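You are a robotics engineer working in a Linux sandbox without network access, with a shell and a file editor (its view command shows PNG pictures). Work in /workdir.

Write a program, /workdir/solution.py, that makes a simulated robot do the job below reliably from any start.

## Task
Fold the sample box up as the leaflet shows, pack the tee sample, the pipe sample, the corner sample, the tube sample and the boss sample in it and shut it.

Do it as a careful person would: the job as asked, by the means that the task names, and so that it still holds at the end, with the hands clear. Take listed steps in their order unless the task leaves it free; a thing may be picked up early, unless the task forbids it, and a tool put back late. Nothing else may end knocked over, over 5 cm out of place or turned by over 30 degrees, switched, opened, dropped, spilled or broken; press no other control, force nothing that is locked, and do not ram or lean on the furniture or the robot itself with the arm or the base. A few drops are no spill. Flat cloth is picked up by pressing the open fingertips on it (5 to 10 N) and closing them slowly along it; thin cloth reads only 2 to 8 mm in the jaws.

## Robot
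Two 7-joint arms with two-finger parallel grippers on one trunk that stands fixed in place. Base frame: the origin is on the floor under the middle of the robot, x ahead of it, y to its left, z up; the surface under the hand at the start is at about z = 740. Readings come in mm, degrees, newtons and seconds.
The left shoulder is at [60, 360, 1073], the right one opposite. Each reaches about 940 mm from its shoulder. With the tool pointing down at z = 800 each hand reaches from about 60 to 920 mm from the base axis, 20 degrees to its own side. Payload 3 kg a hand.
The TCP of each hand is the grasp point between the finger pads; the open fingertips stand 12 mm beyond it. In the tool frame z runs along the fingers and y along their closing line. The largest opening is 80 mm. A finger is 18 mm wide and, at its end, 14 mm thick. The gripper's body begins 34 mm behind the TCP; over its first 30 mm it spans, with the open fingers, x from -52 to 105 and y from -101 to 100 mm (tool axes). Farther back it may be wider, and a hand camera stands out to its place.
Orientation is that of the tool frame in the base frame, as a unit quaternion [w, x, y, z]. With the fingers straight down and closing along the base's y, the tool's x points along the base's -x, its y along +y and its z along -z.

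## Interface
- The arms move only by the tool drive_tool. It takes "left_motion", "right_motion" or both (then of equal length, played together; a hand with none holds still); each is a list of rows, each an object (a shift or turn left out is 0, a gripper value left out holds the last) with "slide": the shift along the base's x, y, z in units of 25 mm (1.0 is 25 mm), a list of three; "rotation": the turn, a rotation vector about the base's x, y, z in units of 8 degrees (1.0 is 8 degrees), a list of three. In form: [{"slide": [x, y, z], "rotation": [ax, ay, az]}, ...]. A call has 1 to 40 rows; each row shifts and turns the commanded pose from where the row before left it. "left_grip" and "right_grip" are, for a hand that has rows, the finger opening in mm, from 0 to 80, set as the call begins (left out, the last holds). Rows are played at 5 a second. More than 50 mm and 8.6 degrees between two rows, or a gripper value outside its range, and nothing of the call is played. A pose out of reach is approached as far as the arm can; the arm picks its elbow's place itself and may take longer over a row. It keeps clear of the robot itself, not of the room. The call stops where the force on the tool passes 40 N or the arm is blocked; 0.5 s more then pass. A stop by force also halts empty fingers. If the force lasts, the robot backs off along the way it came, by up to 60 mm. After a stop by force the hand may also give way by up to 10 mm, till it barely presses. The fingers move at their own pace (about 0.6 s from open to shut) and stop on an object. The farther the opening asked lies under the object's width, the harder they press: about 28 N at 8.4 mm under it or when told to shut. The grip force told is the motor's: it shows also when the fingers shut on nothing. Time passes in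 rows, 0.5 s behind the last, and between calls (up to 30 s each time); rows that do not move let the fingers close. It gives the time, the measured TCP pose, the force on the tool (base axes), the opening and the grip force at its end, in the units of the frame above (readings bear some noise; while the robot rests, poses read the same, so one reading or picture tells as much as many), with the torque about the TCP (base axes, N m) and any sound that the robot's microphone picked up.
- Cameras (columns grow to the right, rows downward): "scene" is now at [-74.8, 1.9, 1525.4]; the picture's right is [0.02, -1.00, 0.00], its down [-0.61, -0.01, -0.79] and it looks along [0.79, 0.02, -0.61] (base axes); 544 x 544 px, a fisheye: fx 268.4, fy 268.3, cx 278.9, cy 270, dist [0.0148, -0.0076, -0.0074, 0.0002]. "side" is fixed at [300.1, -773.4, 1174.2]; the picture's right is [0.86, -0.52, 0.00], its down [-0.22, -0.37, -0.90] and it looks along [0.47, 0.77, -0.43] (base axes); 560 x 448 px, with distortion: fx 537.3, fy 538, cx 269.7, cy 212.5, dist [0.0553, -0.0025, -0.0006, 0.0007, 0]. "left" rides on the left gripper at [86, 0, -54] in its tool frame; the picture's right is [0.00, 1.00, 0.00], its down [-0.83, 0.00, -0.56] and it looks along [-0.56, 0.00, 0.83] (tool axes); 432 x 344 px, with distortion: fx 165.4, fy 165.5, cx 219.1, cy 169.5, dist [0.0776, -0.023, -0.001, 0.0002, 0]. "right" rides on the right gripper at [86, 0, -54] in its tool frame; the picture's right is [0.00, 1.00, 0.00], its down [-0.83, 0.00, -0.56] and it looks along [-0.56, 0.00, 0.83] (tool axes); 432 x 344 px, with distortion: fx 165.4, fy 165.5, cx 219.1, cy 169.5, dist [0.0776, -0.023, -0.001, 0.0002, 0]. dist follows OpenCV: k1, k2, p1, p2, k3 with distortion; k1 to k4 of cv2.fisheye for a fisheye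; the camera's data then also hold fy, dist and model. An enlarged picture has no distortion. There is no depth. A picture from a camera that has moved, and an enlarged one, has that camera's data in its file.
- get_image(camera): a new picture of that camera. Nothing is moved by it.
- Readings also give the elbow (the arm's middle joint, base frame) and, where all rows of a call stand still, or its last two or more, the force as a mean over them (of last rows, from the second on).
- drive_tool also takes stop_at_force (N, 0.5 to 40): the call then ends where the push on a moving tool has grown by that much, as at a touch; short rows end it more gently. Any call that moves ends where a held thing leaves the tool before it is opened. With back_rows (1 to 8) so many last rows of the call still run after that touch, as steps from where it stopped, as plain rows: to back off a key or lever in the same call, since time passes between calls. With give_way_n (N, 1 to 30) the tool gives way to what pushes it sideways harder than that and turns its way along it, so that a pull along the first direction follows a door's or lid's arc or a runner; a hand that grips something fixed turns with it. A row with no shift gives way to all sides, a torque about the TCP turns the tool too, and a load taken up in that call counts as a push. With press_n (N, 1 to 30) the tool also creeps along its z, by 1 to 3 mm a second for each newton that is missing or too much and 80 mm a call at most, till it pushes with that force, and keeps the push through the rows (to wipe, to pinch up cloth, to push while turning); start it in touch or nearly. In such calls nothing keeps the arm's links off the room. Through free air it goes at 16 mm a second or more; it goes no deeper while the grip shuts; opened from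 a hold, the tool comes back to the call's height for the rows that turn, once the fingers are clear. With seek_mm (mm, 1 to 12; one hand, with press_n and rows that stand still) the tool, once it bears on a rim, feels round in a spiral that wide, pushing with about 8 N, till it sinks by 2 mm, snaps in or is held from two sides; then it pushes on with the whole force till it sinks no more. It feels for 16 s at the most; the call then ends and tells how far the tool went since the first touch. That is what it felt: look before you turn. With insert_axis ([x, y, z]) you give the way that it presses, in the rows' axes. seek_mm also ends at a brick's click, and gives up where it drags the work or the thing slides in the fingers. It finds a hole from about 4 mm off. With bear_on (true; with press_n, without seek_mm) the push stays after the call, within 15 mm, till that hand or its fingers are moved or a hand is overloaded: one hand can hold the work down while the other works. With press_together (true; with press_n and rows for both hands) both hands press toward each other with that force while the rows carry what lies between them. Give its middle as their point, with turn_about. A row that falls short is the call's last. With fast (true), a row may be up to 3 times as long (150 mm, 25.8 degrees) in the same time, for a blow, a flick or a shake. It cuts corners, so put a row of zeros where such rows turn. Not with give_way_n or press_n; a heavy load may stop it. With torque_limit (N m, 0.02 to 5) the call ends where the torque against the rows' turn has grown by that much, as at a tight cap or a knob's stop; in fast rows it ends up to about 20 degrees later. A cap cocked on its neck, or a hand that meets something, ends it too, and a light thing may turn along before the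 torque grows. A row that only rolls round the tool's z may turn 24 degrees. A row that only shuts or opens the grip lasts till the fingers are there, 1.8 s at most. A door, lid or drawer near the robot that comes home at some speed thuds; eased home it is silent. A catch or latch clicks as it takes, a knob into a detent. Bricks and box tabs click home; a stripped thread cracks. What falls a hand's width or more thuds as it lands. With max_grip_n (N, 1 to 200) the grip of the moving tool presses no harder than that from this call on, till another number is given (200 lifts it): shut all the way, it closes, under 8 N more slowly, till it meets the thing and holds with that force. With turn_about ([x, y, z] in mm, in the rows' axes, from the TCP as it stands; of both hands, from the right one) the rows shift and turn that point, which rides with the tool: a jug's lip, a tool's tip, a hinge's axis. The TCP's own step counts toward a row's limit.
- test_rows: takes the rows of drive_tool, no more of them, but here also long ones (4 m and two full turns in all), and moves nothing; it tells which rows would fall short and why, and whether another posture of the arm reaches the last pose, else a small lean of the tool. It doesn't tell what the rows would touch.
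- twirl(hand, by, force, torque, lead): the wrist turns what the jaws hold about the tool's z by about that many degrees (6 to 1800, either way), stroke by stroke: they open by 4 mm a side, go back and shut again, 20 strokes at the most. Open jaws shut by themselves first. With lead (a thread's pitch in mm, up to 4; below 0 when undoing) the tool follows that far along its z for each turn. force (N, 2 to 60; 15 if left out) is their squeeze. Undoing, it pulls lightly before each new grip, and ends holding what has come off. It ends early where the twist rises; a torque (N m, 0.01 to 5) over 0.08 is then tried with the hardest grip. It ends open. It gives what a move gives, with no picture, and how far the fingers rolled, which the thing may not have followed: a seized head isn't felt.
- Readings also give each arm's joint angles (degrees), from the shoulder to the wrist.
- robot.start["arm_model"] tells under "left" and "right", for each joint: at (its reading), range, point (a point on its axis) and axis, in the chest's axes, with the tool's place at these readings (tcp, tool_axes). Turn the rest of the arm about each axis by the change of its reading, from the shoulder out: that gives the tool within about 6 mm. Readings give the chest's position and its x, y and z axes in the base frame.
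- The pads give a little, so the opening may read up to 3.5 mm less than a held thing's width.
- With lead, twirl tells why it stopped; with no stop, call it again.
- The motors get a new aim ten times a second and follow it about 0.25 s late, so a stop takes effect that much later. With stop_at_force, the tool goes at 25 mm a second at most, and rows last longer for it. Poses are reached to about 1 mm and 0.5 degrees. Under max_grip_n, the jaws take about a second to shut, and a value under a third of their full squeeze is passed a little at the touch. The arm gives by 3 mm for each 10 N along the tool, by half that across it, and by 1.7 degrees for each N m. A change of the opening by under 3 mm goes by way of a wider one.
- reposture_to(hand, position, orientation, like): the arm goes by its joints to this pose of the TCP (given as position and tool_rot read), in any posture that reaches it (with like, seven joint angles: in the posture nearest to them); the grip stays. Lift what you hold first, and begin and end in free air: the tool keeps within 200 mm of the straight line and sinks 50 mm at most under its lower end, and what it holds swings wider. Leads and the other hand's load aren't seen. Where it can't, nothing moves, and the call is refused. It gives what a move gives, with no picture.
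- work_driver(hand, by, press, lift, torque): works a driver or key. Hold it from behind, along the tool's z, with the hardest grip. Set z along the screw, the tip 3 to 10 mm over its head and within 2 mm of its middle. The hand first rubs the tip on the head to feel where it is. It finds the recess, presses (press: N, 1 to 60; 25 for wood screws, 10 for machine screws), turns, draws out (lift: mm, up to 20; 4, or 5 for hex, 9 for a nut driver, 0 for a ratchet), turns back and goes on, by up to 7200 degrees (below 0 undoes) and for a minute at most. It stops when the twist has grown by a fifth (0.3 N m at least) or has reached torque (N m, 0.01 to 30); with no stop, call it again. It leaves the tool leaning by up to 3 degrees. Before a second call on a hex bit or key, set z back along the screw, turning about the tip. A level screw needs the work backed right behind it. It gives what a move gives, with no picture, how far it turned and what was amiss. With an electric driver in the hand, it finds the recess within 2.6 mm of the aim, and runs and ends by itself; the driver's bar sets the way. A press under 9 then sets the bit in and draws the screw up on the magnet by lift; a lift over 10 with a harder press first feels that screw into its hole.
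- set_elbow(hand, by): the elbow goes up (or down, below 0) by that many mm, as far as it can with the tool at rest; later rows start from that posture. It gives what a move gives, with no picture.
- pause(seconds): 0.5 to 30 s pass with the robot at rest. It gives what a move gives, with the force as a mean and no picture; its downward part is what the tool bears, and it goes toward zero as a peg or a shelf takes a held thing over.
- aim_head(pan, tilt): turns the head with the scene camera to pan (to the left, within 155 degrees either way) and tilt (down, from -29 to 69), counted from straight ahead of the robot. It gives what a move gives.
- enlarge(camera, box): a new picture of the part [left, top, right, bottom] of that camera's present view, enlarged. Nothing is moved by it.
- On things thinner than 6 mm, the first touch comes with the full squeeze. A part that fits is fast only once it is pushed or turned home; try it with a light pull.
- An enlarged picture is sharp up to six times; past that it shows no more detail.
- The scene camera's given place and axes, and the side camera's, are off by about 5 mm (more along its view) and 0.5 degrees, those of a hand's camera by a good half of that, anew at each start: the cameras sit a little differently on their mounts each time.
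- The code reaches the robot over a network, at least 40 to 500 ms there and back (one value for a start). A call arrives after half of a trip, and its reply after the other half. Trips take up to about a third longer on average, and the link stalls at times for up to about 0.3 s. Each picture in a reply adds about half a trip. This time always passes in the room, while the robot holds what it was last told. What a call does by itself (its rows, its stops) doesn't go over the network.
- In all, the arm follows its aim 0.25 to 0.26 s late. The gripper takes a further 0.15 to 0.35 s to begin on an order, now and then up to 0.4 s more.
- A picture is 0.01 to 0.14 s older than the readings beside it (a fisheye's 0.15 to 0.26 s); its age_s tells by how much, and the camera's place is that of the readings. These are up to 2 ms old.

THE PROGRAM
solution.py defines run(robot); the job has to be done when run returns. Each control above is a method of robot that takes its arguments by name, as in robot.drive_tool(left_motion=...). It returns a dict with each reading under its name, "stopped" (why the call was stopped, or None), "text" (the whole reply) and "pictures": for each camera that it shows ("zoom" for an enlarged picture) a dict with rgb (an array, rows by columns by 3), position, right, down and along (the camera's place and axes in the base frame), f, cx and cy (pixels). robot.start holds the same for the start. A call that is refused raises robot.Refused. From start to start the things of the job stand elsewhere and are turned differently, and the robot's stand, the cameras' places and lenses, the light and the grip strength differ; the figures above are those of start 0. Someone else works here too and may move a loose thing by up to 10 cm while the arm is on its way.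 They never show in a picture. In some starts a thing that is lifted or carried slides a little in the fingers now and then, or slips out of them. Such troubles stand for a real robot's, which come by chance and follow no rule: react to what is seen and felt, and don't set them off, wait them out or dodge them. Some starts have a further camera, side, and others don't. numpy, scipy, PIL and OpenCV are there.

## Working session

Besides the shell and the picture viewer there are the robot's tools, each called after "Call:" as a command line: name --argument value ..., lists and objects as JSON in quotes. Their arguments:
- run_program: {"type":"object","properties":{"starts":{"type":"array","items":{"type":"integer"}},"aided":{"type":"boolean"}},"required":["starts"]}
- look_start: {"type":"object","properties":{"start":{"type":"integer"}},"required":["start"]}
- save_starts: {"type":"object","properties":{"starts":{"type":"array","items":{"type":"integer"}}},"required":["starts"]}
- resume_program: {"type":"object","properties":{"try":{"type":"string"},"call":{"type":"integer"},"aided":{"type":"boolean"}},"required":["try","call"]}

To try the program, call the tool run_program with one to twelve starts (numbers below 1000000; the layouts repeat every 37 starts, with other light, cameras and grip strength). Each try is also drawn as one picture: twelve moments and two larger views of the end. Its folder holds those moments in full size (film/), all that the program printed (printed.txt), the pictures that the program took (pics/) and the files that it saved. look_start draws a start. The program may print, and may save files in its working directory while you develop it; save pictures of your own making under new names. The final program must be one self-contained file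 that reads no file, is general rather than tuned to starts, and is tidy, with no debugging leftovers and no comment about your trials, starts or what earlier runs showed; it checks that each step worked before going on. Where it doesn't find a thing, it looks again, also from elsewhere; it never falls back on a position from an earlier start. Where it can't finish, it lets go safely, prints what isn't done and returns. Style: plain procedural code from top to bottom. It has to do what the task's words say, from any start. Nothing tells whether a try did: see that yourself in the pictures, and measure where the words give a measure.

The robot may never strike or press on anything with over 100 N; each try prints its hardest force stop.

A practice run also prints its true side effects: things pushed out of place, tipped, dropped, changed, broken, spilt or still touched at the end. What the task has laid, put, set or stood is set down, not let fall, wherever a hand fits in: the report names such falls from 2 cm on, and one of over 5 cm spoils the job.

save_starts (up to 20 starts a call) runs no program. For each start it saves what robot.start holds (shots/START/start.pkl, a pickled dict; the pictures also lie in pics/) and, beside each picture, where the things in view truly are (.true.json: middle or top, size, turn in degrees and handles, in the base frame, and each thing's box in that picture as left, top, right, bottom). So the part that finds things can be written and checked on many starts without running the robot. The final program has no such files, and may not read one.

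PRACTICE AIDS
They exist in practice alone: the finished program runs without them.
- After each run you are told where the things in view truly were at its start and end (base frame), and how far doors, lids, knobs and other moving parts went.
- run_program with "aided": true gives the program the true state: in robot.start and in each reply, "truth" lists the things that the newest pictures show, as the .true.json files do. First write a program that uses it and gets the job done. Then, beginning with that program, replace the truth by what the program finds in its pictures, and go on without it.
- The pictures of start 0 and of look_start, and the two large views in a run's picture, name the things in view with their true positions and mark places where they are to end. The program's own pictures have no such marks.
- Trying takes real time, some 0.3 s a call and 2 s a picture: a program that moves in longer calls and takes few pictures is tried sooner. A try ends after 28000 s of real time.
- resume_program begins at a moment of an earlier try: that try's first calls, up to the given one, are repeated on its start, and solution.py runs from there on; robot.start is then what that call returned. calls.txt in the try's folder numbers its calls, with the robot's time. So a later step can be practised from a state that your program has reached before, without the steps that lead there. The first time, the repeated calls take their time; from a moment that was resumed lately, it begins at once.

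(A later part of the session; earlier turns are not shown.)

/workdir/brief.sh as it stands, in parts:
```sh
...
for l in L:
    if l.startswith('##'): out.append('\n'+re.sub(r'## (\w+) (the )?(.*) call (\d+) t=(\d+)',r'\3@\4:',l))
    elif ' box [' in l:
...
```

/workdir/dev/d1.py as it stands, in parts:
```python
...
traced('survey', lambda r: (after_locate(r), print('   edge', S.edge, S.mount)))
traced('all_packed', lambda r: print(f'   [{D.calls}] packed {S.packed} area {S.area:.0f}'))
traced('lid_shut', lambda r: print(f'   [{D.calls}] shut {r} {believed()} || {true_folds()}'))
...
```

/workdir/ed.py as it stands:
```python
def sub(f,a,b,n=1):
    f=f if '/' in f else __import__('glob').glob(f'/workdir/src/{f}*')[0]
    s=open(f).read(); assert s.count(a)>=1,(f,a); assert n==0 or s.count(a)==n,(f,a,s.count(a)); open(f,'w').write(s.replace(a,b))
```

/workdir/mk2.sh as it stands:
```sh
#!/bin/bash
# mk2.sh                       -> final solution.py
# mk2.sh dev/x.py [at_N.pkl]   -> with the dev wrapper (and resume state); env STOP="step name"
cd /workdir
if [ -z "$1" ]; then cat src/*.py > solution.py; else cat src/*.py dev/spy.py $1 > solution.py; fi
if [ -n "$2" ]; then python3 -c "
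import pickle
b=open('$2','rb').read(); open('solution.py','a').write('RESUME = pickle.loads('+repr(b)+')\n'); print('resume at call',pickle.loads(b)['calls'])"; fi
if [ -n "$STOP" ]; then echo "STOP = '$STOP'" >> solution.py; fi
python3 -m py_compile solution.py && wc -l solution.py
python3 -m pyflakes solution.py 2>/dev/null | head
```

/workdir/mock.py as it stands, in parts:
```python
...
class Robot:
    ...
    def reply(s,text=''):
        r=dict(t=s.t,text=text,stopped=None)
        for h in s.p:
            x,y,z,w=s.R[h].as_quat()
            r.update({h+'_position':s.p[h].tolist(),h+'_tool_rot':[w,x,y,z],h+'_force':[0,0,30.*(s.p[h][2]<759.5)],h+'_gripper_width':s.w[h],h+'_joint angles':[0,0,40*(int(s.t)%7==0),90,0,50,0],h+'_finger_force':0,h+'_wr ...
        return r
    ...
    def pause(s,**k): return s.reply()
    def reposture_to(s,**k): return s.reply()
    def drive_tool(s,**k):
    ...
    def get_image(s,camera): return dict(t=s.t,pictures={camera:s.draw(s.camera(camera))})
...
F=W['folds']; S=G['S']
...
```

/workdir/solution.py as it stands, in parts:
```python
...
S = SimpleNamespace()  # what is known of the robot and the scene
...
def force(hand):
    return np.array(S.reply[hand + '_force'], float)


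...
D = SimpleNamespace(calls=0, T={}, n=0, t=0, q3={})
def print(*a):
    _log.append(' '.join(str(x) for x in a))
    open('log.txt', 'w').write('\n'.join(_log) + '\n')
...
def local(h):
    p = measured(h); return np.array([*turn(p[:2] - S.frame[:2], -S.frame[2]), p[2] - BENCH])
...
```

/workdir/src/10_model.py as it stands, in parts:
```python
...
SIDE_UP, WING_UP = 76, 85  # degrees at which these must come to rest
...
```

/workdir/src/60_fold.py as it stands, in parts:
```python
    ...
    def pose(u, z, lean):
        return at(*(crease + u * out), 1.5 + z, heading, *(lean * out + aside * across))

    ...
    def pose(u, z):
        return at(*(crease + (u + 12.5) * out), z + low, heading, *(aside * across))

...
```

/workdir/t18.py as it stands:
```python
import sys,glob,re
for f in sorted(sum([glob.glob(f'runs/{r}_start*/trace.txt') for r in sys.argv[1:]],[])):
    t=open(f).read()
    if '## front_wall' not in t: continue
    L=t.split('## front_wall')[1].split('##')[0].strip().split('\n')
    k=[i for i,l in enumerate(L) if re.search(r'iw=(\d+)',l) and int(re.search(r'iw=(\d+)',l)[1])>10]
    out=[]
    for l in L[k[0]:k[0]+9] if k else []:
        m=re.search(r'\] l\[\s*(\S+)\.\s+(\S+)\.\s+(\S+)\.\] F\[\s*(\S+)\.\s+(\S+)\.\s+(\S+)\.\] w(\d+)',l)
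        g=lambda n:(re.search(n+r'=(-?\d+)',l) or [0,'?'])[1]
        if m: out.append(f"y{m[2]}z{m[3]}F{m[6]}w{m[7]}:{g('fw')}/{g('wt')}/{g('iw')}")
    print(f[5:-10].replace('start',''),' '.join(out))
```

Call:
run_program --starts '[0,5,8,9,11,12,27]' --aided true

```text
start 0: the program ran to its end; ended at 1188 s after 560 calls; force stops 0; side effects: none; picture: runs/060_start0/film.png
truly, at the start (base frame, mm): sample box middle [706.0, -92.0, 741.0], turned 170.0 degrees; tee sample middle [576.0, 105.0, 755.0], turned -93.0 degrees; sample box inside top [706.0, -94.0, 743.0], turned 170.0 degrees; pipe sample middle [629.0, 189.0, 755.0], turned -41.0 degrees; corner sample middle [736.0, 311.0, 755.0], turned -138.0 degrees; tube sample middle [830.0, 137.0, 755.0], turned 88.0 degrees; boss sample middle [748.0, 146.0, 754.0], turned 169.0 degrees; sample box back wall middle [688.0, -198.0, 741.0], turned to -0.0 degrees (shut 90.0, open 0.0); sample box right back ear middle [573.0, -178.0, 741.0], turned to 0.0 degrees (shut 90.0, open 0.0); sample box right side middle [590.0, -73.0, 741.0], turned to 0.0 degrees (shut 90.0, open 0.0); sample box lid middle [671.0, -299.0, 741.0], turned to 0.0 degrees (shut 90.0, open 0.0); sample box right lid wing middle [565.0, -284.0, 741.0], turned to 0.0 degrees (shut 90.0, open 0.0); sample box left back ear middle [804.0, -217.0, 741.0], turned to 0.0 degrees (shut 90.0, open 0.0); sample box left side middle [821.0, -112.0, 741.0], turned to 0.0 degrees (shut 90.0, open 0.0); sample box left lid wing middle [776.0, -320.0, 741.0], turned to 0.0 degrees (shut 90.0, open 0.0); sample box front wall middle [724.0, 13.0, 741.0], turned to -0.0 degrees (shut 90.0, open 0.0)
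truly, at the end (base frame, mm): sample box middle [589.0, 22.0, 741.0], turned -179.0 degrees
truly, parts that move: sample box back wall turns from 90 (shut) to 0 (open) degrees: -0 at the start, -0.7 to 90.5 on the way, 87.5 at the end; sample box right back ear turns from 90 (shut) to 0 (open) degrees: 0 at the start, -27.9 to 154.4 on the way, 89.5 at the end; sample box right side turns from 90 (shut) to 0 (open) degrees: 0 at the start, 0 to 146.6 on the way, 89.3 at the end; sample box lid turns from 90 (shut) to 0 (open) degrees: 0 at the start, -0.8 to 92.9 on the way, 92.9 at the end; sample box right lid wing turns from 90 (shut) to 0 (open) degrees: 0 at the start, 0 to 156.4 on the way, 89.8 at the end; sample box left back ear turns from 90 (shut) to 0 (open) degrees: 0 at the start, -14 to 154.9 on the way, 89.5 at the end; sample box left side turns from 90 (shut) to 0 (open) degrees: 0 at the start, 0 to 141.3 on the way, 90.2 at the end; sample box left lid wing turns from 90 (shut) to 0 (open) degrees: 0 at the start, 0 to 164.5 on the way, 89.8 at the end

start 5: the program ran to its end; ended at 1260 s after 602 calls; force stops 4, the hardest at 40 N; side effects: none; picture: runs/060_start5/film.png
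truly, at the start (base frame, mm): sample box middle [588.0, -163.0, 741.0], turned 149.0 degrees; tee sample middle [467.0, 293.0, 755.0], turned 113.0 degrees; sample box inside top [588.0, -164.0, 743.0], turned 149.0 degrees; pipe sample middle [635.0, 157.0, 755.0], turned -98.0 degrees; corner sample middle [689.0, 85.0, 755.0], turned -143.0 degrees; tube sample middle [441.0, 49.0, 755.0], turned -23.0 degrees; boss sample middle [493.0, 128.0, 754.0], turned -62.0 degrees; sample box back wall middle [533.0, -255.0, 741.0], turned to -0.0 degrees (shut 90.0, open 0.0); sample box left back ear middle [634.0, -314.0, 741.0], turned to 0.0 degrees (shut 90.0, open 0.0); sample box left side middle [689.0, -223.0, 741.0], turned to 0.0 degrees (shut 90.0, open 0.0); sample box right back ear middle [433.0, -194.0, 741.0], turned to 0.0 degrees (shut 90.0, open 0.0); sample box lid middle [481.0, -342.0, 741.0], turned to 0.0 degrees (shut 90.0, open 0.0); sample box right side middle [488.0, -102.0, 741.0], turned to 0.0 degrees (shut 90.0, open 0.0); sample box left lid wing middle [570.0, -400.0, 741.0], turned to 0.0 degrees (shut 90.0, open 0.0); sample box front wall middle [644.0, -71.0, 741.0], turned to -0.0 degrees (shut 90.0, open 0.0); sample box right lid wing middle [388.0, -290.0, 741.0], turned to 0.0 degrees (shut 90.0, open 0.0)
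truly, at the end (base frame, mm): sample box middle [502.0, 20.0, 741.0], turned -179.0 degrees
truly, parts that move: sample box back wall turns from 90 (shut) to 0 (open) degrees: -0 at the start, -1.3 to 90.5 on the way, 87.5 at the end; sample box left back ear turns from 90 (shut) to 0 (open) degrees: 0 at the start, -18.5 to 155.1 on the way, 89.5 at the end; sample box left side turns from 90 (shut) to 0 (open) degrees: 0 at the start, 0 to 142.9 on the way, 90.1 at the end; sample box right back ear turns from 90 (shut) to 0 (open) degrees: 0 at the start, -11.3 to 154.9 on the way, 89.7 at the end; sample box lid turns from 90 (shut) to 0 (open) degrees: 0 at the start, -0.8 to 92 on the way, 92 at the end; sample box right side turns from 90 (shut) to 0 (open) degrees: 0 at the start, 0 to 139.5 on the way, 89.2 at the end; sample box left lid wing turns from 90 (shut) to 0 (open) degrees: 0 at the start, 0 to 165.8 on the way, 90 at the end; sample box front wall turns from 90 (shut) to 0 (open) degrees: -0 at the start, -1.6 to 91.3 on the way, 89.7 at the end

start 8: the program ran to its end; ended at 1074 s after 493 calls; force stops 0; side effects: none; picture: runs/060_start8/film.png
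truly, at the start (base frame, mm): sample box middle [617.0, -108.0, 741.0], turned -152.0 degrees; tee sample middle [569.0, 293.0, 755.0], turned 105.0 degrees; sample box inside top [617.0, -110.0, 743.0], turned -152.0 degrees; pipe sample middle [870.0, 105.0, 755.0], turned 86.0 degrees; corner sample middle [801.0, 279.0, 755.0], turned 107.0 degrees; tube sample middle [731.0, 193.0, 755.0], turned 90.0 degrees; boss sample middle [598.0, 130.0, 754.0], turned -25.0 degrees; sample box right side middle [513.0, -163.0, 741.0], turned to 0.0 degrees (shut 90.0, open 0.0); sample box right back ear middle [563.0, -257.0, 741.0], turned to 0.0 degrees (shut 90.0, open 0.0); sample box back wall middle [667.0, -203.0, 741.0], turned to -0.0 degrees (shut 90.0, open 0.0); sample box right front ear middle [463.0, -68.0, 741.0], turned to -0.0 degrees (shut 90.0, open 0.0); sample box right lid wing middle [621.0, -346.0, 741.0], turned to 0.0 degrees (shut 90.0, open 0.0); sample box front wall middle [567.0, -13.0, 741.0], turned to -0.0 degrees (shut 90.0, open 0.0); sample box lid middle [714.0, -294.0, 741.0], turned to 0.0 degrees (shut 90.0, open 0.0); sample box wall top middle [553.0, 12.0, 741.0], turned to -0.0 degrees (shut 90.0, open 0.0); sample box left side middle [720.0, -54.0, 741.0], turned to 0.0 degrees (shut 90.0, open 0.0)
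truly, at the end (base frame, mm): sample box middle [554.0, 19.0, 741.0], turned -180.0 degrees
truly, parts that move: sample box right side turns from 90 (shut) to 0 (open) degrees: 0 at the start, 0 to 143.5 on the way, 89.2 at the end; sample box right back ear turns from 90 (shut) to 0 (open) degrees: 0 at the start, -20.2 to 155.9 on the way, 89.6 at the end; sample box back wall turns from 90 (shut) to 0 (open) degrees: -0 at the start, -2 to 90.5 on the way, 87.5 at the end; sample box right front ear turns from 90 (shut) to 0 (open) degrees: -0 at the start, -20.2 to 155.1 on the way, 89.6 at the end; sample box right lid wing turns from 90 (shut) to 0 (open) degrees: 0 at the start, 0 to 157.2 on the way, 90.6 at the end; sample box front wall turns from 90 (shut) to 0 (open) degrees: -0 at the start, -0 to 91 on the way, 89.5 at the end; sample box lid turns from 90 (shut) to 0 (open) degrees: 0 at the start, -0.9 to 92.3 on the way, 92.3 at the end; sample box wall top turns from 90 (shut) to 0 (open) degrees: -0 at the start, -0.2 to 96.6 on the way, 82 at the end

start 9: the program ran to its end; ended at 1113 s after 516 calls; force stops 3, the hardest at 40 N; side effects: none; picture: runs/060_start9/film.png
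truly, at the start (base frame, mm): sample box middle [546.0, -191.0, 741.0], turned -162.0 degrees; tee sample middle [755.0, 213.0, 755.0], turned -74.0 degrees; sample box inside top [546.0, -193.0, 743.0], turned -162.0 degrees; pipe sample middle [716.0, 54.0, 755.0], turned -126.0 degrees; corner sample middle [483.0, 185.0, 755.0], turned -148.0 degrees; tube sample middle [535.0, 87.0, 755.0], turned 119.0 degrees; boss sample middle [554.0, 163.0, 754.0], turned -125.0 degrees; sample box left back ear middle [690.0, -256.0, 741.0], turned to 0.0 degrees (shut 90.0, open 0.0); sample box back wall middle [579.0, -293.0, 741.0], turned to -0.0 degrees (shut 90.0, open 0.0); sample box left side middle [657.0, -154.0, 741.0], turned to 0.0 degrees (shut 90.0, open 0.0); sample box left lid wing middle [714.0, -359.0, 741.0], turned to 0.0 degrees (shut 90.0, open 0.0); sample box lid middle [612.0, -390.0, 741.0], turned to 0.0 degrees (shut 90.0, open 0.0); sample box right back ear middle [468.0, -330.0, 741.0], turned to 0.0 degrees (shut 90.0, open 0.0); sample box right lid wing middle [511.0, -427.0, 741.0], turned to 0.0 degrees (shut 90.0, open 0.0); sample box right side middle [434.0, -228.0, 741.0], turned to 0.0 degrees (shut 90.0, open 0.0); sample box left front ear middle [623.0, -53.0, 741.0], turned to -0.0 degrees (shut 90.0, open 0.0)
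truly, at the end (base frame, mm): sample box middle [501.0, 20.0, 741.0], turned -180.0 degrees
truly, parts that move: sample box left back ear turns from 90 (shut) to 0 (open) degrees: 0 at the start, -18.3 to 155.4 on the way, 89.5 at the end; sample box back wall turns from 90 (shut) to 0 (open) degrees: -0 at the start, -0.8 to 90.5 on the way, 87.5 at the end; sample box left side turns from 90 (shut) to 0 (open) degrees: 0 at the start, 0 to 142.9 on the way, 89.8 at the end; sample box left lid wing turns from 90 (shut) to 0 (open) degrees: 0 at the start, 0 to 163.7 on the way, 89.7 at the end; sample box lid turns from 90 (shut) to 0 (open) degrees: 0 at the start, -1.1 to 92.4 on the way, 92.4 at the end; sample box right back ear turns from 90 (shut) to 0 (open) degrees: 0 at the start, -23.4 to 154.8 on the way, 89.6 at the end; sample box right lid wing turns from 90 (shut) to 0 (open) degrees: 0 at the start, 0 to 161.2 on the way, 92.8 at the end; sample box right side turns from 90 (shut) to 0 (open) degrees: 0 at the start, 0 to 144.7 on the way, 89.3 at the end

start 11: the program ran to its end; ended at 1138 s after 504 calls; force stops 0; side effects: none; picture: runs/060_start11/film.png
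truly, at the start (base frame, mm): sample box middle [663.0, -128.0, 741.0], turned -169.0 degrees; tee sample middle [593.0, 220.0, 755.0], turned 122.0 degrees; sample box inside top [663.0, -129.0, 743.0], turned -169.0 degrees; pipe sample middle [604.0, 100.0, 755.0], turned 138.0 degrees; corner sample middle [726.0, 157.0, 755.0], turned -55.0 degrees; tube sample middle [789.0, 94.0, 755.0], turned 98.0 degrees; boss sample middle [590.0, 329.0, 754.0], turned 9.0 degrees; sample box back wall middle [683.0, -233.0, 741.0], turned to -0.0 degrees (shut 90.0, open 0.0); sample box right side middle [548.0, -150.0, 741.0], turned to 0.0 degrees (shut 90.0, open 0.0); sample box left side middle [778.0, -106.0, 741.0], turned to 0.0 degrees (shut 90.0, open 0.0); sample box front wall middle [643.0, -22.0, 741.0], turned to -0.0 degrees (shut 90.0, open 0.0); sample box right back ear middle [568.0, -255.0, 741.0], turned to 0.0 degrees (shut 90.0, open 0.0); sample box left back ear middle [798.0, -210.0, 741.0], turned to 0.0 degrees (shut 90.0, open 0.0); sample box wall top middle [637.0, 6.0, 741.0], turned to -0.0 degrees (shut 90.0, open 0.0); sample box right front ear middle [528.0, -44.0, 741.0], turned to -0.0 degrees (shut 90.0, open 0.0); sample box left front ear middle [757.0, 0.0, 741.0], turned to -0.0 degrees (shut 90.0, open 0.0)
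truly, at the end (base frame, mm): sample box middle [605.0, 21.0, 741.0], turned -179.0 degrees
truly, parts that move: sample box back wall turns from 90 (shut) to 0 (open) degrees: -0 at the start, -2 to 90.5 on the way, 87.6 at the end; sample box right side turns from 90 (shut) to 0 (open) degrees: 0 at the start, 0 to 144.5 on the way, 89.3 at the end; sample box left side turns from 90 (shut) to 0 (open) degrees: 0 at the start, 0 to 143.6 on the way, 90.6 at the end; sample box front wall turns from 90 (shut) to 0 (open) degrees: -0 at the start, -0 to 90.6 on the way, 89.5 at the end; sample box right back ear turns from 90 (shut) to 0 (open) degrees: 0 at the start, -22.9 to 154.9 on the way, 89.6 at the end; sample box left back ear turns from 90 (shut) to 0 (open) degrees: 0 at the start, -20.3 to 155.1 on the way, 89.5 at the end; sample box wall top turns from 90 (shut) to 0 (open) degrees: -0 at the start, -0.2 to 97.8 on the way, 80.7 at the end; sample box right front ear turns from 90 (shut) to 0 (open) degrees: -0 at the start, -22.9 to 154.9 on the way, 89.6 at the end

start 12: the program ran to its end; ended at 1476 s after 572 calls; force stops 4, the hardest at 40 N; side effects: none; picture: runs/060_start12/film.png
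truly, at the start (base frame, mm): sample box middle [548.0, -118.0, 741.0], turned -177.0 degrees; tee sample middle [617.0, 182.0, 755.0], turned -72.0 degrees; sample box inside top [548.0, -119.0, 743.0], turned -177.0 degrees; pipe sample middle [503.0, 157.0, 755.0], turned 164.0 degrees; corner sample middle [608.0, 102.0, 755.0], turned 145.0 degrees; tube sample middle [712.0, 199.0, 755.0], turned 164.0 degrees; boss sample middle [488.0, 276.0, 754.0], turned -97.0 degrees; sample box front wall middle [542.0, -11.0, 741.0], turned to -0.0 degrees (shut 90.0, open 0.0); sample box back wall middle [554.0, -225.0, 741.0], turned to -0.0 degrees (shut 90.0, open 0.0); sample box right side middle [431.0, -125.0, 741.0], turned to 0.0 degrees (shut 90.0, open 0.0); sample box left side middle [665.0, -111.0, 741.0], turned to 0.0 degrees (shut 90.0, open 0.0); sample box wall top middle [540.0, 18.0, 741.0], turned to -0.0 degrees (shut 90.0, open 0.0); sample box right front ear middle [425.0, -17.0, 741.0], turned to -0.0 degrees (shut 90.0, open 0.0); sample box left front ear middle [659.0, -4.0, 741.0], turned to -0.0 degrees (shut 90.0, open 0.0); sample box inner wall middle [538.0, 47.0, 741.0], turned to -0.0 degrees (shut 90.0, open 0.0); sample box right back ear middle [438.0, -231.0, 741.0], turned to 0.0 degrees (shut 90.0, open 0.0)
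truly, at the end (base frame, mm): sample box middle [508.0, 30.0, 741.0], turned -180.0 degrees
truly, parts that move: sample box front wall turns from 90 (shut) to 0 (open) degrees: -0 at the start, -1.7 to 90.5 on the way, 89.5 at the end; sample box back wall turns from 90 (shut) to 0 (open) degrees: -0 at the start, -2.7 to 90.5 on the way, 87.6 at the end; sample box right side turns from 90 (shut) to 0 (open) degrees: 0 at the start, 0 to 145.6 on the way, 89.3 at the end; sample box left side turns from 90 (shut) to 0 (open) degrees: 0 at the start, 0 to 143.8 on the way, 90 at the end; sample box wall top turns from 90 (shut) to 0 (open) degrees: -0 at the start, -0.2 to 98.1 on the way, 80.6 at the end; sample box right front ear turns from 90 (shut) to 0 (open) degrees: -0 at the start, -25.9 to 155.4 on the way, 89.6 at the end; sample box left front ear turns from 90 (shut) to 0 (open) degrees: -0 at the start, -21 to 154.2 on the way, 89.6 at the end; sample box inner wall turns from 90 (shut) to 0 (open) degrees: -0 at the start, -0 to 109.3 on the way, 98.5 at the end

start 27: the program ran to its end; ended at 1112 s after 546 calls; force stops 0; side effects: none; picture: runs/060_start27/film.png
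truly, at the start (base frame, mm): sample box middle [655.0, -172.0, 741.0], turned -2.0 degrees; tee sample middle [825.0, 211.0, 755.0], turned -133.0 degrees; sample box inside top [655.0, -170.0, 743.0], turned -2.0 degrees; pipe sample middle [540.0, 134.0, 755.0], turned 10.0 degrees; corner sample middle [893.0, 155.0, 755.0], turned -179.0 degrees; tube sample middle [566.0, 206.0, 755.0], turned -105.0 degrees; boss sample middle [671.0, 202.0, 754.0], turned 173.0 degrees; sample box left side middle [538.0, -167.0, 741.0], turned to 0.0 degrees (shut 90.0, open 0.0); sample box left back ear middle [542.0, -61.0, 741.0], turned to 0.0 degrees (shut 90.0, open 0.0); sample box back wall middle [659.0, -64.0, 741.0], turned to -0.0 degrees (shut 90.0, open 0.0); sample box left front ear middle [534.0, -275.0, 741.0], turned to -0.0 degrees (shut 90.0, open 0.0); sample box front wall middle [651.0, -279.0, 741.0], turned to -0.0 degrees (shut 90.0, open 0.0); sample box left lid wing middle [556.0, 45.0, 741.0], turned to 0.0 degrees (shut 90.0, open 0.0); sample box wall top middle [650.0, -308.0, 741.0], turned to -0.0 degrees (shut 90.0, open 0.0); sample box lid middle [662.0, 38.0, 741.0], turned to 0.0 degrees (shut 90.0, open 0.0); sample box inner wall middle [649.0, -336.0, 741.0], turned to -0.0 degrees (shut 90.0, open 0.0)
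truly, at the end (base frame, mm): sample box middle [606.0, 20.0, 741.0], turned -179.0 degrees
truly, parts that move: sample box left side turns from 90 (shut) to 0 (open) degrees: 0 at the start, 0 to 143.2 on the way, 90.7 at the end; sample box left back ear turns from 90 (shut) to 0 (open) degrees: 0 at the start, -19.5 to 155 on the way, 89.5 at the end; sample box back wall turns from 90 (shut) to 0 (open) degrees: -0 at the start, -2.6 to 90.5 on the way, 87.8 at the end; sample box left front ear turns from 90 (shut) to 0 (open) degrees: -0 at the start, -19.5 to 154.7 on the way, 89.6 at the end; sample box front wall turns from 90 (shut) to 0 (open) degrees: -0 at the start, -0.9 to 90.6 on the way, 89.5 at the end; sample box left lid wing turns from 90 (shut) to 0 (open) degrees: 0 at the start, 0 to 168.3 on the way, 90.6 at the end; sample box wall top turns from 90 (shut) to 0 (open) degrees: -0 at the start, -0.2 to 98.3 on the way, 81.3 at the end; sample box lid turns from 90 (shut) to 0 (open) degrees: 0 at the start, -1.4 to 92.9 on the way, 92.9 at the end
```

```bash
cd /workdir && sed -i "s/elif l.strip(): out.append(' <'+re.sub(r'out of reach/elif '] shut' in l: out.append(' shut '+l.split()[2]+' '+' '.join(w for w in l.split() if w.split('=')[0] in ('b','l','bw')))\n    elif l.strip(): out.append(' <'+re.sub(r' ?\\\\(the readings are.*|; the commanded pose.*|the force on the tool passed its limit at |out of reach/" brief.sh && ./brief.sh 060; python3 t18.py 060
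```

```text
=== 060_start0
 | blank@1: | room@13: ut ut | first side up@85: ns=0/0 fs=0/0; ut s0.67 ns=84/85 nfe=0/-12 nbe=0/-12 fs=0/0; | second side up@116: ns=84/85 nfe=0/-12 nbe=0/-12 fs=0/0; s0.68 nfe=0/-12 nbe=0/-12; s0.67 ns=84/85 nfe=0/-12 nbe=0/-12 fs=83/82; | back ears in@151: s0.65 nfe=0/-12 nbe=0/-12 fbe=0/-1; s0.61 nfe=0/-12 nbe=90/90 fbe=90/91; | front ears in@180: s0.64 nfe=0/-12 ffe=0/-1; s0.68 nfe=90/91 ffe=90/91; | front wall@210: s0.68; <[247] heard: click, click> | samples@262: A0 A1860 <[311] stopped in row 5 (left hand): the held thing left the tool> <packing the samples: stopped in row 5 (left hand): the held thing left the tool> ut A1836 A3366 A4924 A6719 A8888 | flap@413: f=0/0; f=56/56; | far wing@438: fw=0/0; fw=97/97; | near wing@464: nw=0/0; nw=90/91; | lid@483: shut False  <shutting the lid: forced> shut False b=89 l=83 shut True b=90 l=90 <The box is folded, packed and shut.> <t=1186>
=== 060_start11
 | blank@1: | room@13: ut | first side up@81: ns=0/0 fs=0/0; ut ns=83/84 fs=0/0; | second side up@111: ns=83/84 fs=0/0; s0.69; s0.61 ns=83/84 fs=83/83; | back ears in@146: s0.61 nbe=0/-9 fbe=0/-8; ut s0.67 nbe=90/91 fbe=90/91; | front ears in@177: nfe=0/-9 ffe=0/-7; nfe=90/91 ffe=90/90; | front wall@207: <[244] heard: click, click> | samples@259: A0 A1273 A2958 A4790 A6415 A7978 | flap@382: f=0/0; f=55/56; | far wing@408: fw=0/0; fw=98/97; | near wing@435: nw=0/0; nw=96/94; | lid@454: shut False  shut True b=86 l=91 <The box is folded, packed and shut.> <t=1136>
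=== 060_start12
 | blank@1: | room@13: ut ut ut | first side up@67: ns=0/0 fs=0/0; <[83] drive_tool left [-56. -17. 117. 150.  35.  12.  34.]> <[84] drive_tool left [-85. -48. 154. 123.  52.   3.  32.]> <[89] stopped in row 14 (right hand): 40 N> <folding the first side up: stopped in row 14 (right hand): 40 N> ut ns=71/72 fs=0/0; ns=85/85 nfe=0/-11 nbe=0/-11 fs=0/0; | second side up@123: ns=85/85 nfe=0/-11 nbe=0/-11 fs=0/0; s0.69 nfe=0/-11 nbe=0/-11; s0.62 ns=85/85 nfe=0/-11 nbe=0/-11 fs=84/84; | back ears in@157: s0.63 nfe=0/-11 nbe=0/-11 fbe=0/-8; s0.69 nfe=0/-11 nbe=90/91 fbe=90/91; | front ears in@187: nfe=0/-11 ffe=0/-8; nfe=90/91 ffe=90/91; | front wall@216: <[249] heard: click, click> | samples@264: A0 A1570 <packing the samples: the left jaws read 0.0 mm> ut A1529 A3309 A5301 ut A6700 A8438 | flap@403: f=0/0; <[412] stopped in row 5 (right hand): 40 N> <[418] stopped in row 7 (right hand): 40 N> <creasing the flap: stopped in row 7 (right hand): 40 N> f=0/0; f=57/57; | far wing@447: fw=0/0; <[456] stopped in row 3 (right hand): 40 N> fw=97/97; | near wing@474: nw=5/0; ut ut nw=94/94; | lid@495: shut False  <shutting the lid: forced> shut False b=86 l=82 shut True b=88 l=90 <The box is folded, packed and shut.> <t=1471>
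=== 060_start27
 | blank@1: | room@13: ut ut ut | first side up@92: ns=0/0 fs=0/0; ut ns=0/0 fs=83/83; | second side up@122: ns=0/0 fs=82/83; s0.69; ut s0.61 ns=83/84 nfe=0/-10 nbe=0/-9 fs=83/83; | back ears in@161: s0.61 nfe=0/-10 nbe=0/-9 fbe=0/-7; s0.66 nfe=0/-9 nbe=90/91 fbe=90/91; | front ears in@192: s0.68 nfe=0/-9 ffe=0/-7; nfe=90/91 ffe=90/90; | front wall@222: <[255] heard: click, click> | samples@270: A0 A1501 ut A3475 A5162 A6786 <[390] stopped in row 3 (left hand): the held thing left the tool> <packing the samples: stopped in row 3 (left hand): the held thing left the tool> A6877 ut A8362 | flap@423: f=0/0; f=56/56; | far wing@448: fw=0/0; fw=99/99; | near wing@475: nw=0/0; nw=91/92; | lid@495: shut False  ut shut True b=87 l=91 <The box is folded, packed and shut.> <t=1111>
=== 060_start5
 | blank@1: | room@13: ut ut <making room: the left jaws read 0.0 mm> ut | first side up@100: ns=0/0 fs=0/0; <[108] stopped in row 16 (right hand): 40 N> <[131] stopped in row 13 (right hand): 40 N> <folding the first side up: stopped in row 13 (right hand): 40 N> ns=70/71 fs=0/0; <[157] stopped in row 14 (right hand): 40 N> <folding the first side up: stopped in row 14 (right hand): 40 N> ut ns=76/76 fs=0/0; <[184] stopped in row 14 (right hand): 40 N> <folding the first side up: stopped in row 14 (right hand): 40 N> ns=78/78 fs=0/0; | second side up@192: ns=78/78 fs=0/0; s0.66 ns=77/78 fs=83/83; | back ears in@226: s0.67 nbe=0/-3 fbe=0/-6; nbe=90/91 fbe=90/91; | front ears in@255: nfe=0/-3 ffe=0/-6; nfe=90/91 ffe=90/91; | front wall@284: <[341] heard: click, click> | samples@354: A0 A1527 ut A3071 A4808 ut ut A6521 A8699 | flap@480: f=0/0; f=54/54; | far wing@505: fw=0/1; fw=97/97; | near wing@531: nw=0/0; ut nw=92/92; | lid@552: shut False  shut True b=86 l=90 <The box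 is folded, packed and shut.> <t=1258>
=== 060_start8
 | blank@1: | room@13: ut | first side up@65: ns=0/0 fs=0/0; ns=82/83 fs=0/0; | second side up@104: ns=82/83 fs=0/0; s0.60 ns=82/83 fs=83/84; | back ears in@138: s0.59 nbe=0/-7 fbe=0/-9; s0.66 nbe=90/91 fbe=90/90; | front ears in@167: s0.67 nfe=0/-7 ffe=0/-9; nfe=90/91 ffe=90/90; | front wall@196: <[229] heard: click, click> | samples@244: A0 A1906 A3275 A5011 A6454 ut A7903 | flap@371: f=0/0; f=54/54; | far wing@396: fw=0/0; fw=95/94; | near wing@423: nw=6/0; nw=90/92; | lid@442: shut False  ut shut True b=89 l=90 <The box is folded, packed and shut.> <t=1072>
=== 060_start9
 | blank@1: | room@13: ut | first side up@65: ns=0/0 fs=0/0; <[81] stopped in row 2 (right hand): 40 N> <[90] drive_tool left [-41. -55. 107. 128.  65.  43.  46.]> <[96] stopped in row 14 (right hand): 40 N> <folding the first side up: stopped in row 14 (right hand): 40 N> ut ns=71/71 fs=0/0; s0.69 ns=84/84 nfe=0/-9 nbe=0/-9 fs=0/0; | second side up@130: s0.68 ns=84/84 nfe=0/-9 nbe=0/-9 fs=0/0; nfe=0/-9 nbe=0/-9; s0.62 ns=84/84 nfe=0/-9 nbe=0/-9 fs=83/83; | back ears in@165: s0.60 nfe=0/-9 nbe=0/-9 fbe=0/-6; nfe=0/-9 nbe=90/90 fbe=90/91; | front ears in@195: nfe=0/-9 ffe=0/-6; nfe=90/90 ffe=90/91; | front wall@225: <[258] heard: click, click> | samples@273: A0 A1651 A3391 A5380 A7112 ut A8962 | flap@394: f=0/0; f=56/55; | far wing@419: fw=0/0; <[428] stopped in row 3 (right hand): 40 N> fw=96/96; | near wing@446: nw=5/0; nw=92/94; | lid@465: shut False  ut shut True b=87 l=90 <The box is folded, packed and shut.> <t=1111>
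060_0 y85z62F4w51:91/66/13 y76z19F4w52:90/98/49 y78z23F-0w12:90/70/109 y77z16F0w26:90/77/102 y78z21F-5w9:90/77/103 y78z12F15w9:90/81/100 y78z16F-0w23:90/82/97 y77z99F0w23:90/82/97
060_11 y85z62F4w51:91/65/12 y76z19F4w52:90/98/49 y77z24F-1w18:89/84/81 y78z16F2w32:89/88/72 y79z22F-2w9:90/70/110 y78z9F12w10:90/81/100 y79z16F0w23:90/81/98 y79z99F-0w23:90/81/98
060_12 y85z64F4w52:90/62/12 y77z19F4w52:90/98/51 y78z24F-2w9:90/71/109 y78z10F13w10:90/80/100 y78z17F-1w24:90/81/98 y78z98F1w24:90/81/98
060_27 y84z62F3w52:91/65/12 y75z18F3w52:90/98/46 y78z23F1w9:90/70/110 y78z11F13w10:90/82/98 y78z17F-1w24:90/82/97 y79z96F0w24:90/82/97
060_5 y86z63F5w51:91/32/50 y72z29F20w53:90/31/104 y75z22F-7w33:89/30/116 y77z16F1w47:89/28/114 y80z21F-5w9:91/56/123 y79z11F16w9:90/60/119 y79z10F31w9:90/67/112 y78z15F-1w24:89/58/107 y79z22F-5w9:90/59/120
060_8 y85z61F3w52:91/66/13 y76z19F2w53:88/97/47 y79z23F-1w9:90/71/109 y79z9F11w10:90/83/98 y78z16F-0w24:90/83/96 y79z98F0w24:90/83/96
060_9 y85z60F3w51:91/68/13 y76z16F2w52:90/97/48 y79z21F-3w9:90/71/110 y79z9F13w9:90/82/99 y78z15F1w24:90/82/98 y78z99F-0w24:90/82/98
```

```bash
cd /workdir && cp solution.py /tmp/sol_060.py && (cat dev/d1.py; cat <<'E'
_move2 = move
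def move(paths, *a, **kw):
    if getattr(D, 'hook', 0) and 'left' in paths and len(paths['left']) > 8:
        P = paths['left']
        for k in range(0, len(P), 3):
            try: _move2({'left': P[k:k + 3]}, *a, **{**kw, 'hold': 2})
            finally: print('    L', local('left').round(), force('left').round(), 'R', local('right').round(1), force('right').round(), np.round(S.reply['right_wrist_torque'], 1))
    else:
        _move2(paths, *a, **kw)
_hook = hook_side
def hook_side():
    D.hook = 1
    try: _hook()
    except Trouble: pass
    print(np.round(S.reply['left_joint angles']), np.round(S.reply['right_joint angles']))
    S.robot.get_image(camera='scene')
    raise KeyError('end')
E
) > dev/d5.py; ./mk2.sh dev/d5.py
```

```text
1303 solution.py
```

Call:
run_program --starts '[12,5]' --aided true

```text
start 12: the program ran to its end; ended at 237 s after 104 calls; force stops 0; side effects: sample box is still touched; picture: runs/061_start12/film.png
truly, at the start (base frame, mm): sample box middle [548.0, -118.0, 741.0], turned -177.0 degrees; tee sample middle [617.0, 182.0, 755.0], turned -72.0 degrees; sample box inside top [548.0, -119.0, 743.0], turned -177.0 degrees; pipe sample middle [503.0, 157.0, 755.0], turned 164.0 degrees; corner sample middle [608.0, 102.0, 755.0], turned 145.0 degrees; tube sample middle [712.0, 199.0, 755.0], turned 164.0 degrees; boss sample middle [488.0, 276.0, 754.0], turned -97.0 degrees; sample box front wall middle [542.0, -11.0, 741.0], turned to -0.0 degrees (shut 90.0, open 0.0); sample box back wall middle [554.0, -225.0, 741.0], turned to -0.0 degrees (shut 90.0, open 0.0); sample box right side middle [431.0, -125.0, 741.0], turned to 0.0 degrees (shut 90.0, open 0.0); sample box left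 side middle [665.0, -111.0, 741.0], turned to 0.0 degrees (shut 90.0, open 0.0); sample box wall top middle [540.0, 18.0, 741.0], turned to -0.0 degrees (shut 90.0, open 0.0); sample box right front ear middle [425.0, -17.0, 741.0], turned to -0.0 degrees (shut 90.0, open 0.0); sample box left front ear middle [659.0, -4.0, 741.0], turned to -0.0 degrees (shut 90.0, open 0.0); sample box inner wall middle [538.0, 47.0, 741.0], turned to -0.0 degrees (shut 90.0, open 0.0); sample box right back ear middle [438.0, -231.0, 741.0], turned to 0.0 degrees (shut 90.0, open 0.0)
truly, at the end (base frame, mm): sample box middle [525.0, -117.0, 741.0], turned -176.0 degrees; tee sample middle [569.0, 273.0, 755.0], turned -90.0 degrees; sample box inside top [525.0, -119.0, 743.0], turned -176.0 degrees; pipe sample middle [652.0, 275.0, 755.0], turned 151.0 degrees; corner sample middle [752.0, 92.0, 755.0], turned 90.0 degrees; tube sample middle [712.0, 199.0, 755.0], turned 164.0 degrees; boss sample middle [488.0, 276.0, 754.0], turned -97.0 degrees; sample box right side middle [431.0, -124.0, 767.0], turned to 81.9 degrees (shut 90.0, open 0.0); sample box left side middle [642.0, -108.0, 742.0], turned to 0.1 degrees (shut 90.0, open 0.0); sample box back wall middle [533.0, -224.0, 742.0], turned to 0.1 degrees (shut 90.0, open 0.0); sample box left back ear middle [650.0, -215.0, 742.0], turned to 0.2 degrees (shut 90.0, open 0.0); sample box right front ear middle [418.0, -18.0, 766.0], turned to -8.9 degrees (shut 90.0, open 0.0); sample box right back ear middle [434.0, -231.0, 766.0], turned to -8.9 degrees (shut 90.0, open 0.0); sample box front wall middle [517.0, -10.0, 742.0], turned to 0.3 degrees (shut 90.0, open 0.0); sample box left front ear middle [634.0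, -1.0, 742.0], turned to 0.0 degrees (shut 90.0, open 0.0); sample box wall top middle [515.0, 19.0, 742.0], turned to -0.0 degrees (shut 90.0, open 0.0)
truly, parts that move: sample box front wall turns from 90 (shut) to 0 (open) degrees: -0 at the start, -0 to 0.3 on the way, 0.3 at the end; sample box back wall turns from 90 (shut) to 0 (open) degrees: -0 at the start, -0 to 0.1 on the way, 0.1 at the end; sample box right side turns from 90 (shut) to 0 (open) degrees: 0 at the start, 0 to 145.5 on the way, 81.9 at the end; sample box left side turns from 90 (shut) to 0 (open) degrees: 0 at the start, 0 to 0.1 on the way, 0.1 at the end; sample box wall top turns from 90 (shut) to 0 (open) degrees: -0 at the start, -0 to -0 on the way, -0 at the end; sample box right front ear turns from 90 (shut) to 0 (open) degrees: -0 at the start, -24.7 to -0 on the way, -8.9 at the end; sample box left front ear turns from 90 (shut) to 0 (open) degrees: -0 at the start, -0 to -0 on the way, 0 at the end; sample box inner wall turns from 90 (shut) to 0 (open) degrees: -0 at the start, -0 to -0 on the way, -0 at the end

start 5: the program ran to its end; ended at 216 s after 118 calls; force stops 0; side effects: sample box is still touched; picture: runs/061_start5/film.png
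truly, at the start (base frame, mm): sample box middle [588.0, -163.0, 741.0], turned 149.0 degrees; tee sample middle [467.0, 293.0, 755.0], turned 113.0 degrees; sample box inside top [588.0, -164.0, 743.0], turned 149.0 degrees; pipe sample middle [635.0, 157.0, 755.0], turned -98.0 degrees; corner sample middle [689.0, 85.0, 755.0], turned -143.0 degrees; tube sample middle [441.0, 49.0, 755.0], turned -23.0 degrees; boss sample middle [493.0, 128.0, 754.0], turned -62.0 degrees; sample box back wall middle [533.0, -255.0, 741.0], turned to -0.0 degrees (shut 90.0, open 0.0); sample box left back ear middle [634.0, -314.0, 741.0], turned to 0.0 degrees (shut 90.0, open 0.0); sample box left side middle [689.0, -223.0, 741.0], turned to 0.0 degrees (shut 90.0, open 0.0); sample box right back ear middle [433.0, -194.0, 741.0], turned to 0.0 degrees (shut 90.0, open 0.0); sample box lid middle [481.0, -342.0, 741.0], turned to 0.0 degrees (shut 90.0, open 0.0); sample box right side middle [488.0, -102.0, 741.0], turned to 0.0 degrees (shut 90.0, open 0.0); sample box left lid wing middle [570.0, -400.0, 741.0], turned to 0.0 degrees (shut 90.0, open 0.0); sample box front wall middle [644.0, -71.0, 741.0], turned to -0.0 degrees (shut 90.0, open 0.0); sample box right lid wing middle [388.0, -290.0, 741.0], turned to 0.0 degrees (shut 90.0, open 0.0)
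truly, at the end (base frame, mm): sample box middle [498.0, -160.0, 741.0], turned 152.0 degrees; tee sample middle [467.0, 293.0, 755.0], turned 113.0 degrees; sample box inside top [497.0, -162.0, 743.0], turned 152.0 degrees; pipe sample middle [646.0, 275.0, 755.0], turned -22.0 degrees; corner sample middle [753.0, 101.0, 755.0], turned -146.0 degrees; tube sample middle [747.0, 181.0, 755.0], turned 90.0 degrees; boss sample middle [556.0, 274.0, 754.0], turned -1.0 degrees; sample box right side middle [413.0, -115.0, 767.0], turned to 80.4 degrees (shut 90.0, open 0.0); sample box left side middle [601.0, -215.0, 742.0], turned to 0.2 degrees (shut 90.0, open 0.0); sample box back wall middle [447.0, -255.0, 742.0], turned to 0.1 degrees (shut 90.0, open 0.0); sample box left back ear middle [551.0, -309.0, 742.0], turned to 0.3 degrees (shut 90.0, open 0.0); sample box right front ear middle [460.0, -18.0, 766.0], turned to -9.5 degrees (shut 90.0, open 0.0); sample box right back ear middle [359.0, -207.0, 766.0], turned to -9.5 degrees (shut 90.0, open 0.0); sample box front wall middle [548.0, -66.0, 742.0], turned to 0.6 degrees (shut 90.0, open 0.0); sample box left front ear middle [652.0, -120.0, 742.0], turned to -0.0 degrees (shut 90.0, open 0.0); sample box wall top middle [562.0, -40.0, 742.0], turned to -0.0 degrees (shut 90.0, open 0.0)
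truly, parts that move: sample box back wall turns from 90 (shut) to 0 (open) degrees: -0 at the start, -0 to 0.1 on the way, 0.1 at the end; sample box left back ear turns from 90 (shut) to 0 (open) degrees: 0 at the start, 0 to 0.3 on the way, 0.3 at the end; sample box left side turns from 90 (shut) to 0 (open) degrees: 0 at the start, 0 to 0.2 on the way, 0.2 at the end; sample box right back ear turns from 90 (shut) to 0 (open) degrees: 0 at the start, -26.2 to 0.1 on the way, -9.5 at the end; sample box lid turns from 90 (shut) to 0 (open) degrees: 0 at the start, 0 to 0 on the way, -0 at the end; sample box right side turns from 90 (shut) to 0 (open) degrees: 0 at the start, 0 to 146 on the way, 80.4 at the end; sample box left lid wing turns from 90 (shut) to 0 (open) degrees: 0 at the start, 0 to 0 on the way, 0 at the end; sample box front wall turns from 90 (shut) to 0 (open) degrees: -0 at the start, -0 to 0.6 on the way, 0.6 at the end
```

```bash
cd /workdir && for s in 12 5; do sed -n '/first side/,/Traceback/p' runs/061_start$s/log.txt | cut -c1-130 | head -28; done
```

```text
## folding the first side up call 67 t=150
   [71] box [ 548. -117.    3.] err [-0.2  1.2  0.4] 0.91 ns=0/0 fs=0/0
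   [80] box [ 519. -116.    5.] err [-0.3  0.8 -0. ] 0.82 
   [83] drive_tool left [-55. -17. 116. 151.  35.  12.  35.]
   [84] drive_tool left [-84. -48. 153. 123.  52.   3.  32.]
    L [-147.    6.  -11.] [0. 0. 0.] R [ 39.7 -24.3   4.5] [-5. -2. 27.] [-0.1 -0.1  0. ]
    L [-143.    5.    5.] [-5.  0. -3.] R [ 41.  -24.6   4.4] [-3. -0. 24.] [-0.1 -0.2 -0. ]
    L [-136.    5.   18.] [-5.  2. -1.] R [ 41.3 -24.7   4.4] [-2. -2. 24.] [-0.1 -0.2  0. ]
    L [-127.    5.   28.] [-5.  3.  0.] R [ 41.7 -24.6   4.8] [-1. -1. 24.] [-0.2 -0.2 -0. ]
    L [-114.    5.   36.] [-4.  2.  1.] R [ 41.8 -24.6   4.8] [-1. -2. 24.] [-0.1 -0.1  0. ]
    L [-103.    4.   37.] [-4. -1.  1.] R [ 41.8 -24.6   4.8] [-1. -1. 24.] [-0.1 -0.2 -0. ]
    L [-100.    4.   38.] [-4.  0.  1.] R [ 41.8 -24.6   4.8] [-2. -1. 24.] [-0.1 -0.2 -0. ]
    L [-90.   4.  37.] [-4.  0. -0.] R [ 41.9 -24.5   4.8] [-1. -0. 25.] [-0.1 -0.2 -0. ]
    L [-79.   4.  33.] [-4. -0. -1.] R [ 42.  -24.5   4.8] [-0. -1. 24.] [-0.1 -0.2 -0. ]
    L [-70.   4.  27.] [-5. -3.  2.] R [ 42.  -24.5   4.8] [-0. -1. 23.] [-0.1 -0.2  0. ]
    L [-61.   3.  23.] [-14.   3.   3.] R [ 44.4 -25.3   4.5] [ 6. -0. 20.] [-0.1 -0.2 -0. ]
    L [-59.   3.  22.] [-14.   2.   4.] R [ 44.8 -25.4   4.5] [ 7.  0. 20.] [-0.1 -0.2  0.1]
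    L [-69.   4.  29.] [-0. -0.  3.] R [ 44.8 -25.4   4.5] [ 6. -0. 20.] [-0.1 -0.3  0. ]
    L [-89.   4.  37.] [-1.  0.  1.] R [ 44.8 -25.4   4.5] [ 6.  0. 20.] [-0.1 -0.3 -0. ]
    L [-132.    6.   81.] [ 0. -0.  0.] R [ 44.7 -25.4   4.5] [ 6. -0. 21.] [-0.1 -0.2 -0. ]
[-77. -35. 138. 126.  43.  19.  34.] [  -4.   38.   24.  121.   -3.   29. -167.]
Traceback (most recent call last):
  File "solution.py", line 1278, in until
    _until(done, act, what, tries)
    ~~~~~~^^^^^^^^^^^^^^^^^^^^^^^^
  File "solution.py", line 1095, in until
## folding the first side up call 81 t=143
   [85] box [ 589. -163.  -31.] err [ 1.4  0.4 -0. ] 0.94 ns=0/0 fs=0/0
   [94] box [ 492. -159.  -27.] err [1.5 0.3 0.1] 0.82 
    L [-145.    5.  -12.] [-1.  2. -2.] R [ 39.7 -25.6   4.7] [-7. -1. 26.] [-0.2  0.  -0. ]
    L [-143.    5.    7.] [-2.  1. -3.] R [ 40.1 -25.2   4.6] [-6. -0. 25.] [-0.2 -0.  -0. ]
    L [-137.    5.   21.] [-1.  3. -3.] R [ 40.3 -25.1   4.6] [-6. -1. 25.] [-0.2 -0.  -0. ]
    L [-128.    4.   30.] [-3.  1. -3.] R [ 40.4 -25.2   4.6] [-5. -1. 25.] [-0.2 -0.  -0. ]
    L [-116.    5.   37.] [-1.  1. -2.] R [ 40.5 -25.1   4.6] [-5. -2. 25.] [-0.2 -0.  -0. ]
    L [-106.    4.   40.] [-2.  2. -1.] R [ 40.9 -24.7   4.5] [-5. -0. 25.] [-0.2 -0.  -0.1]
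    L [-101.    4.   41.] [-3.  2.  0.] R [ 40.9 -24.7   4.5] [-5. -1. 24.] [-0.2 -0.  -0.1]
    L [-89.   4.  40.] [-2.  0.  0.] R [ 41.  -24.7   4.5] [-4.  0. 25.] [-0.2 -0.  -0. ]
    L [-79.   5.  34.] [-2. -0.  4.] R [ 41.  -24.7   4.5] [-4. -0. 24.] [-0.2 -0.  -0.1]
    L [-71.   4.  27.] [-2.  1.  3.] R [ 41.1 -24.6   4.5] [-3. -0. 25.] [-0.2 -0.1  0. ]
    L [-61.   5.  23.] [-10.   5.   6.] R [ 43.5 -24.5   4.3] [ 2. -2. 23.] [-0.2 -0.1 -0.1]
    L [-60.   5.  22.] [-12.   6.   6.] R [ 44.1 -24.6   4.4] [ 2. -2. 21.] [-0.2 -0.1 -0. ]
    L [-73.   5.  27.] [-0. -2.  2.] R [ 44.1 -24.8   4.6] [ 2. -2. 22.] [-0.2 -0.1 -0. ]
    L [-92.   6.  36.] [-1.  0. -1.] R [ 44.1 -24.8   4.6] [ 3. -2. 22.] [-0.3 -0.1 -0. ]
    L [-132.    6.   80.] [-1.  0. -0.] R [ 44.  -24.9   4.6] [ 3. -3. 22.] [-0.2 -0.1  0. ]
[ 50.  22.   5. 136.  -1.   8.  28.] [  -4.   30.   21.  138.   20.   13. -159.]
Traceback (most recent call last):
  File "solution.py", line 1278, in until
    _until(done, act, what, tries)
    ~~~~~~^^^^^^^^^^^^^^^^^^^^^^^^
  File "solution.py", line 1095, in until
    act()
    ~~~^^
```

```bash
cd /workdir && python3 - <<'E'
from ed import sub
sub('60',"180, 51.5, 180, 154, -8, holder='right')","180, 51.5, 180, 150, -8, holder='right')")
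sub('10',"SIDE_UP, WING_UP = 76, 85","SIDE_UP, WING_UP = 80, 85")
sub('90',"'folding the first side up')","'folding the first side up', 6)")
E
cat > b2.py <<'E'
# b2.py RUN [start]: anomalies only
import sys,re,glob
for d in sorted(glob.glob(f'/workdir/runs/{sys.argv[1]}_start{sys.argv[2] if len(sys.argv)>2 else "*"}')):
    out=[]; F={}; step=''
    for l in open(d+'/log.txt').read().split('\n'):
        n=len(out)
        if l.startswith('##'): step=re.sub(r'## (\w+) (the )?(.*) call (\d+) t=(\d+)',r'|\3:',l); continue
        if ' box [' in l:
            m=re.search(r'\[(\d+)\] box.*err \[(.*)\] (\S+) ?(.*)',l)
            if not m: continue
            e=[abs(float(x)) for x in m[2].split()]
            if max(e[:2])>3.2 or e[2]>1.5: out.append(f'[{m[1]}]E[{m[2]}]')
            if 0<float(m[3])<.56: out.append(f'[{m[1]}]s{m[3]}')
            for w in m[4].split():
                k,v=w.split('='); a,b=map(float,v.split('/'))
                if k in('ns','fs','f','fw','nw') and b>5: F.setdefault(k,b)
                if abs(a-b)>(14 if k.endswith('e') else 7): out.append(f'[{m[1]}]{w}')
        elif 'inspect' in l and '!!' not in l:
            w=l.split()
            if len(w)>4 and w[3]=='is' and (w[2]!=w[4] or w[-1]!='0' or abs(float(w[-3]))>6): out.append(l.strip())
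        elif '] shut' in l:
            if ' b=' in l: out.append('shut '+l.split()[2]+' '+' '.join(w for w in l.split() if w.split('=')[0] in ('b','l','bw')))
        elif any(k in l for k in ('scan','!!','] packed','reposture_to','drive_tool','heard: click')) or 'edge' in l[:8] or not l.strip(): pass
        else:
            s=re.sub(r' ?\(the readings are.*|; the commanded pose.*|the force on the tool passed its limit at |out of reach, approached as far as the arm can: row \d+ |\(1 is at the shoulder\)|stopped in | hand','',l.strip())
            if ': row' in s and s[0]!='[': s='RETRY'
            out.append('<'+s[:130]+'>')
        if len(out)>n and step: out.insert(n,step); step=''
    print(d.split('_start')[1],' '.join(f'{k}{v:.0f}' for k,v in F.items()),*out)
E
python3 b2.py 060 12; ./mk2.sh dev/d1.py && python3 mock.py 2 | tail -3
```

```text
12 ns72 fs84 f57 fw97 nw94 |first side up: <[89] row 14 (right): 40 N> <RETRY> |samples: <packing the samples: the left jaws read 0.0 mm> |flap: <[412] row 5 (right): 40 N> <[418] row 7 (right): 40 N> <RETRY> |far wing: <[456] row 3 (right): 40 N> |lid: <shutting the lid: forced> shut False b=86 l=82 shut True b=88 l=90 <The box is folded, packed and shut.> <t=1471>
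1286 solution.py
The box is folded, packed and shut.
t=350
```

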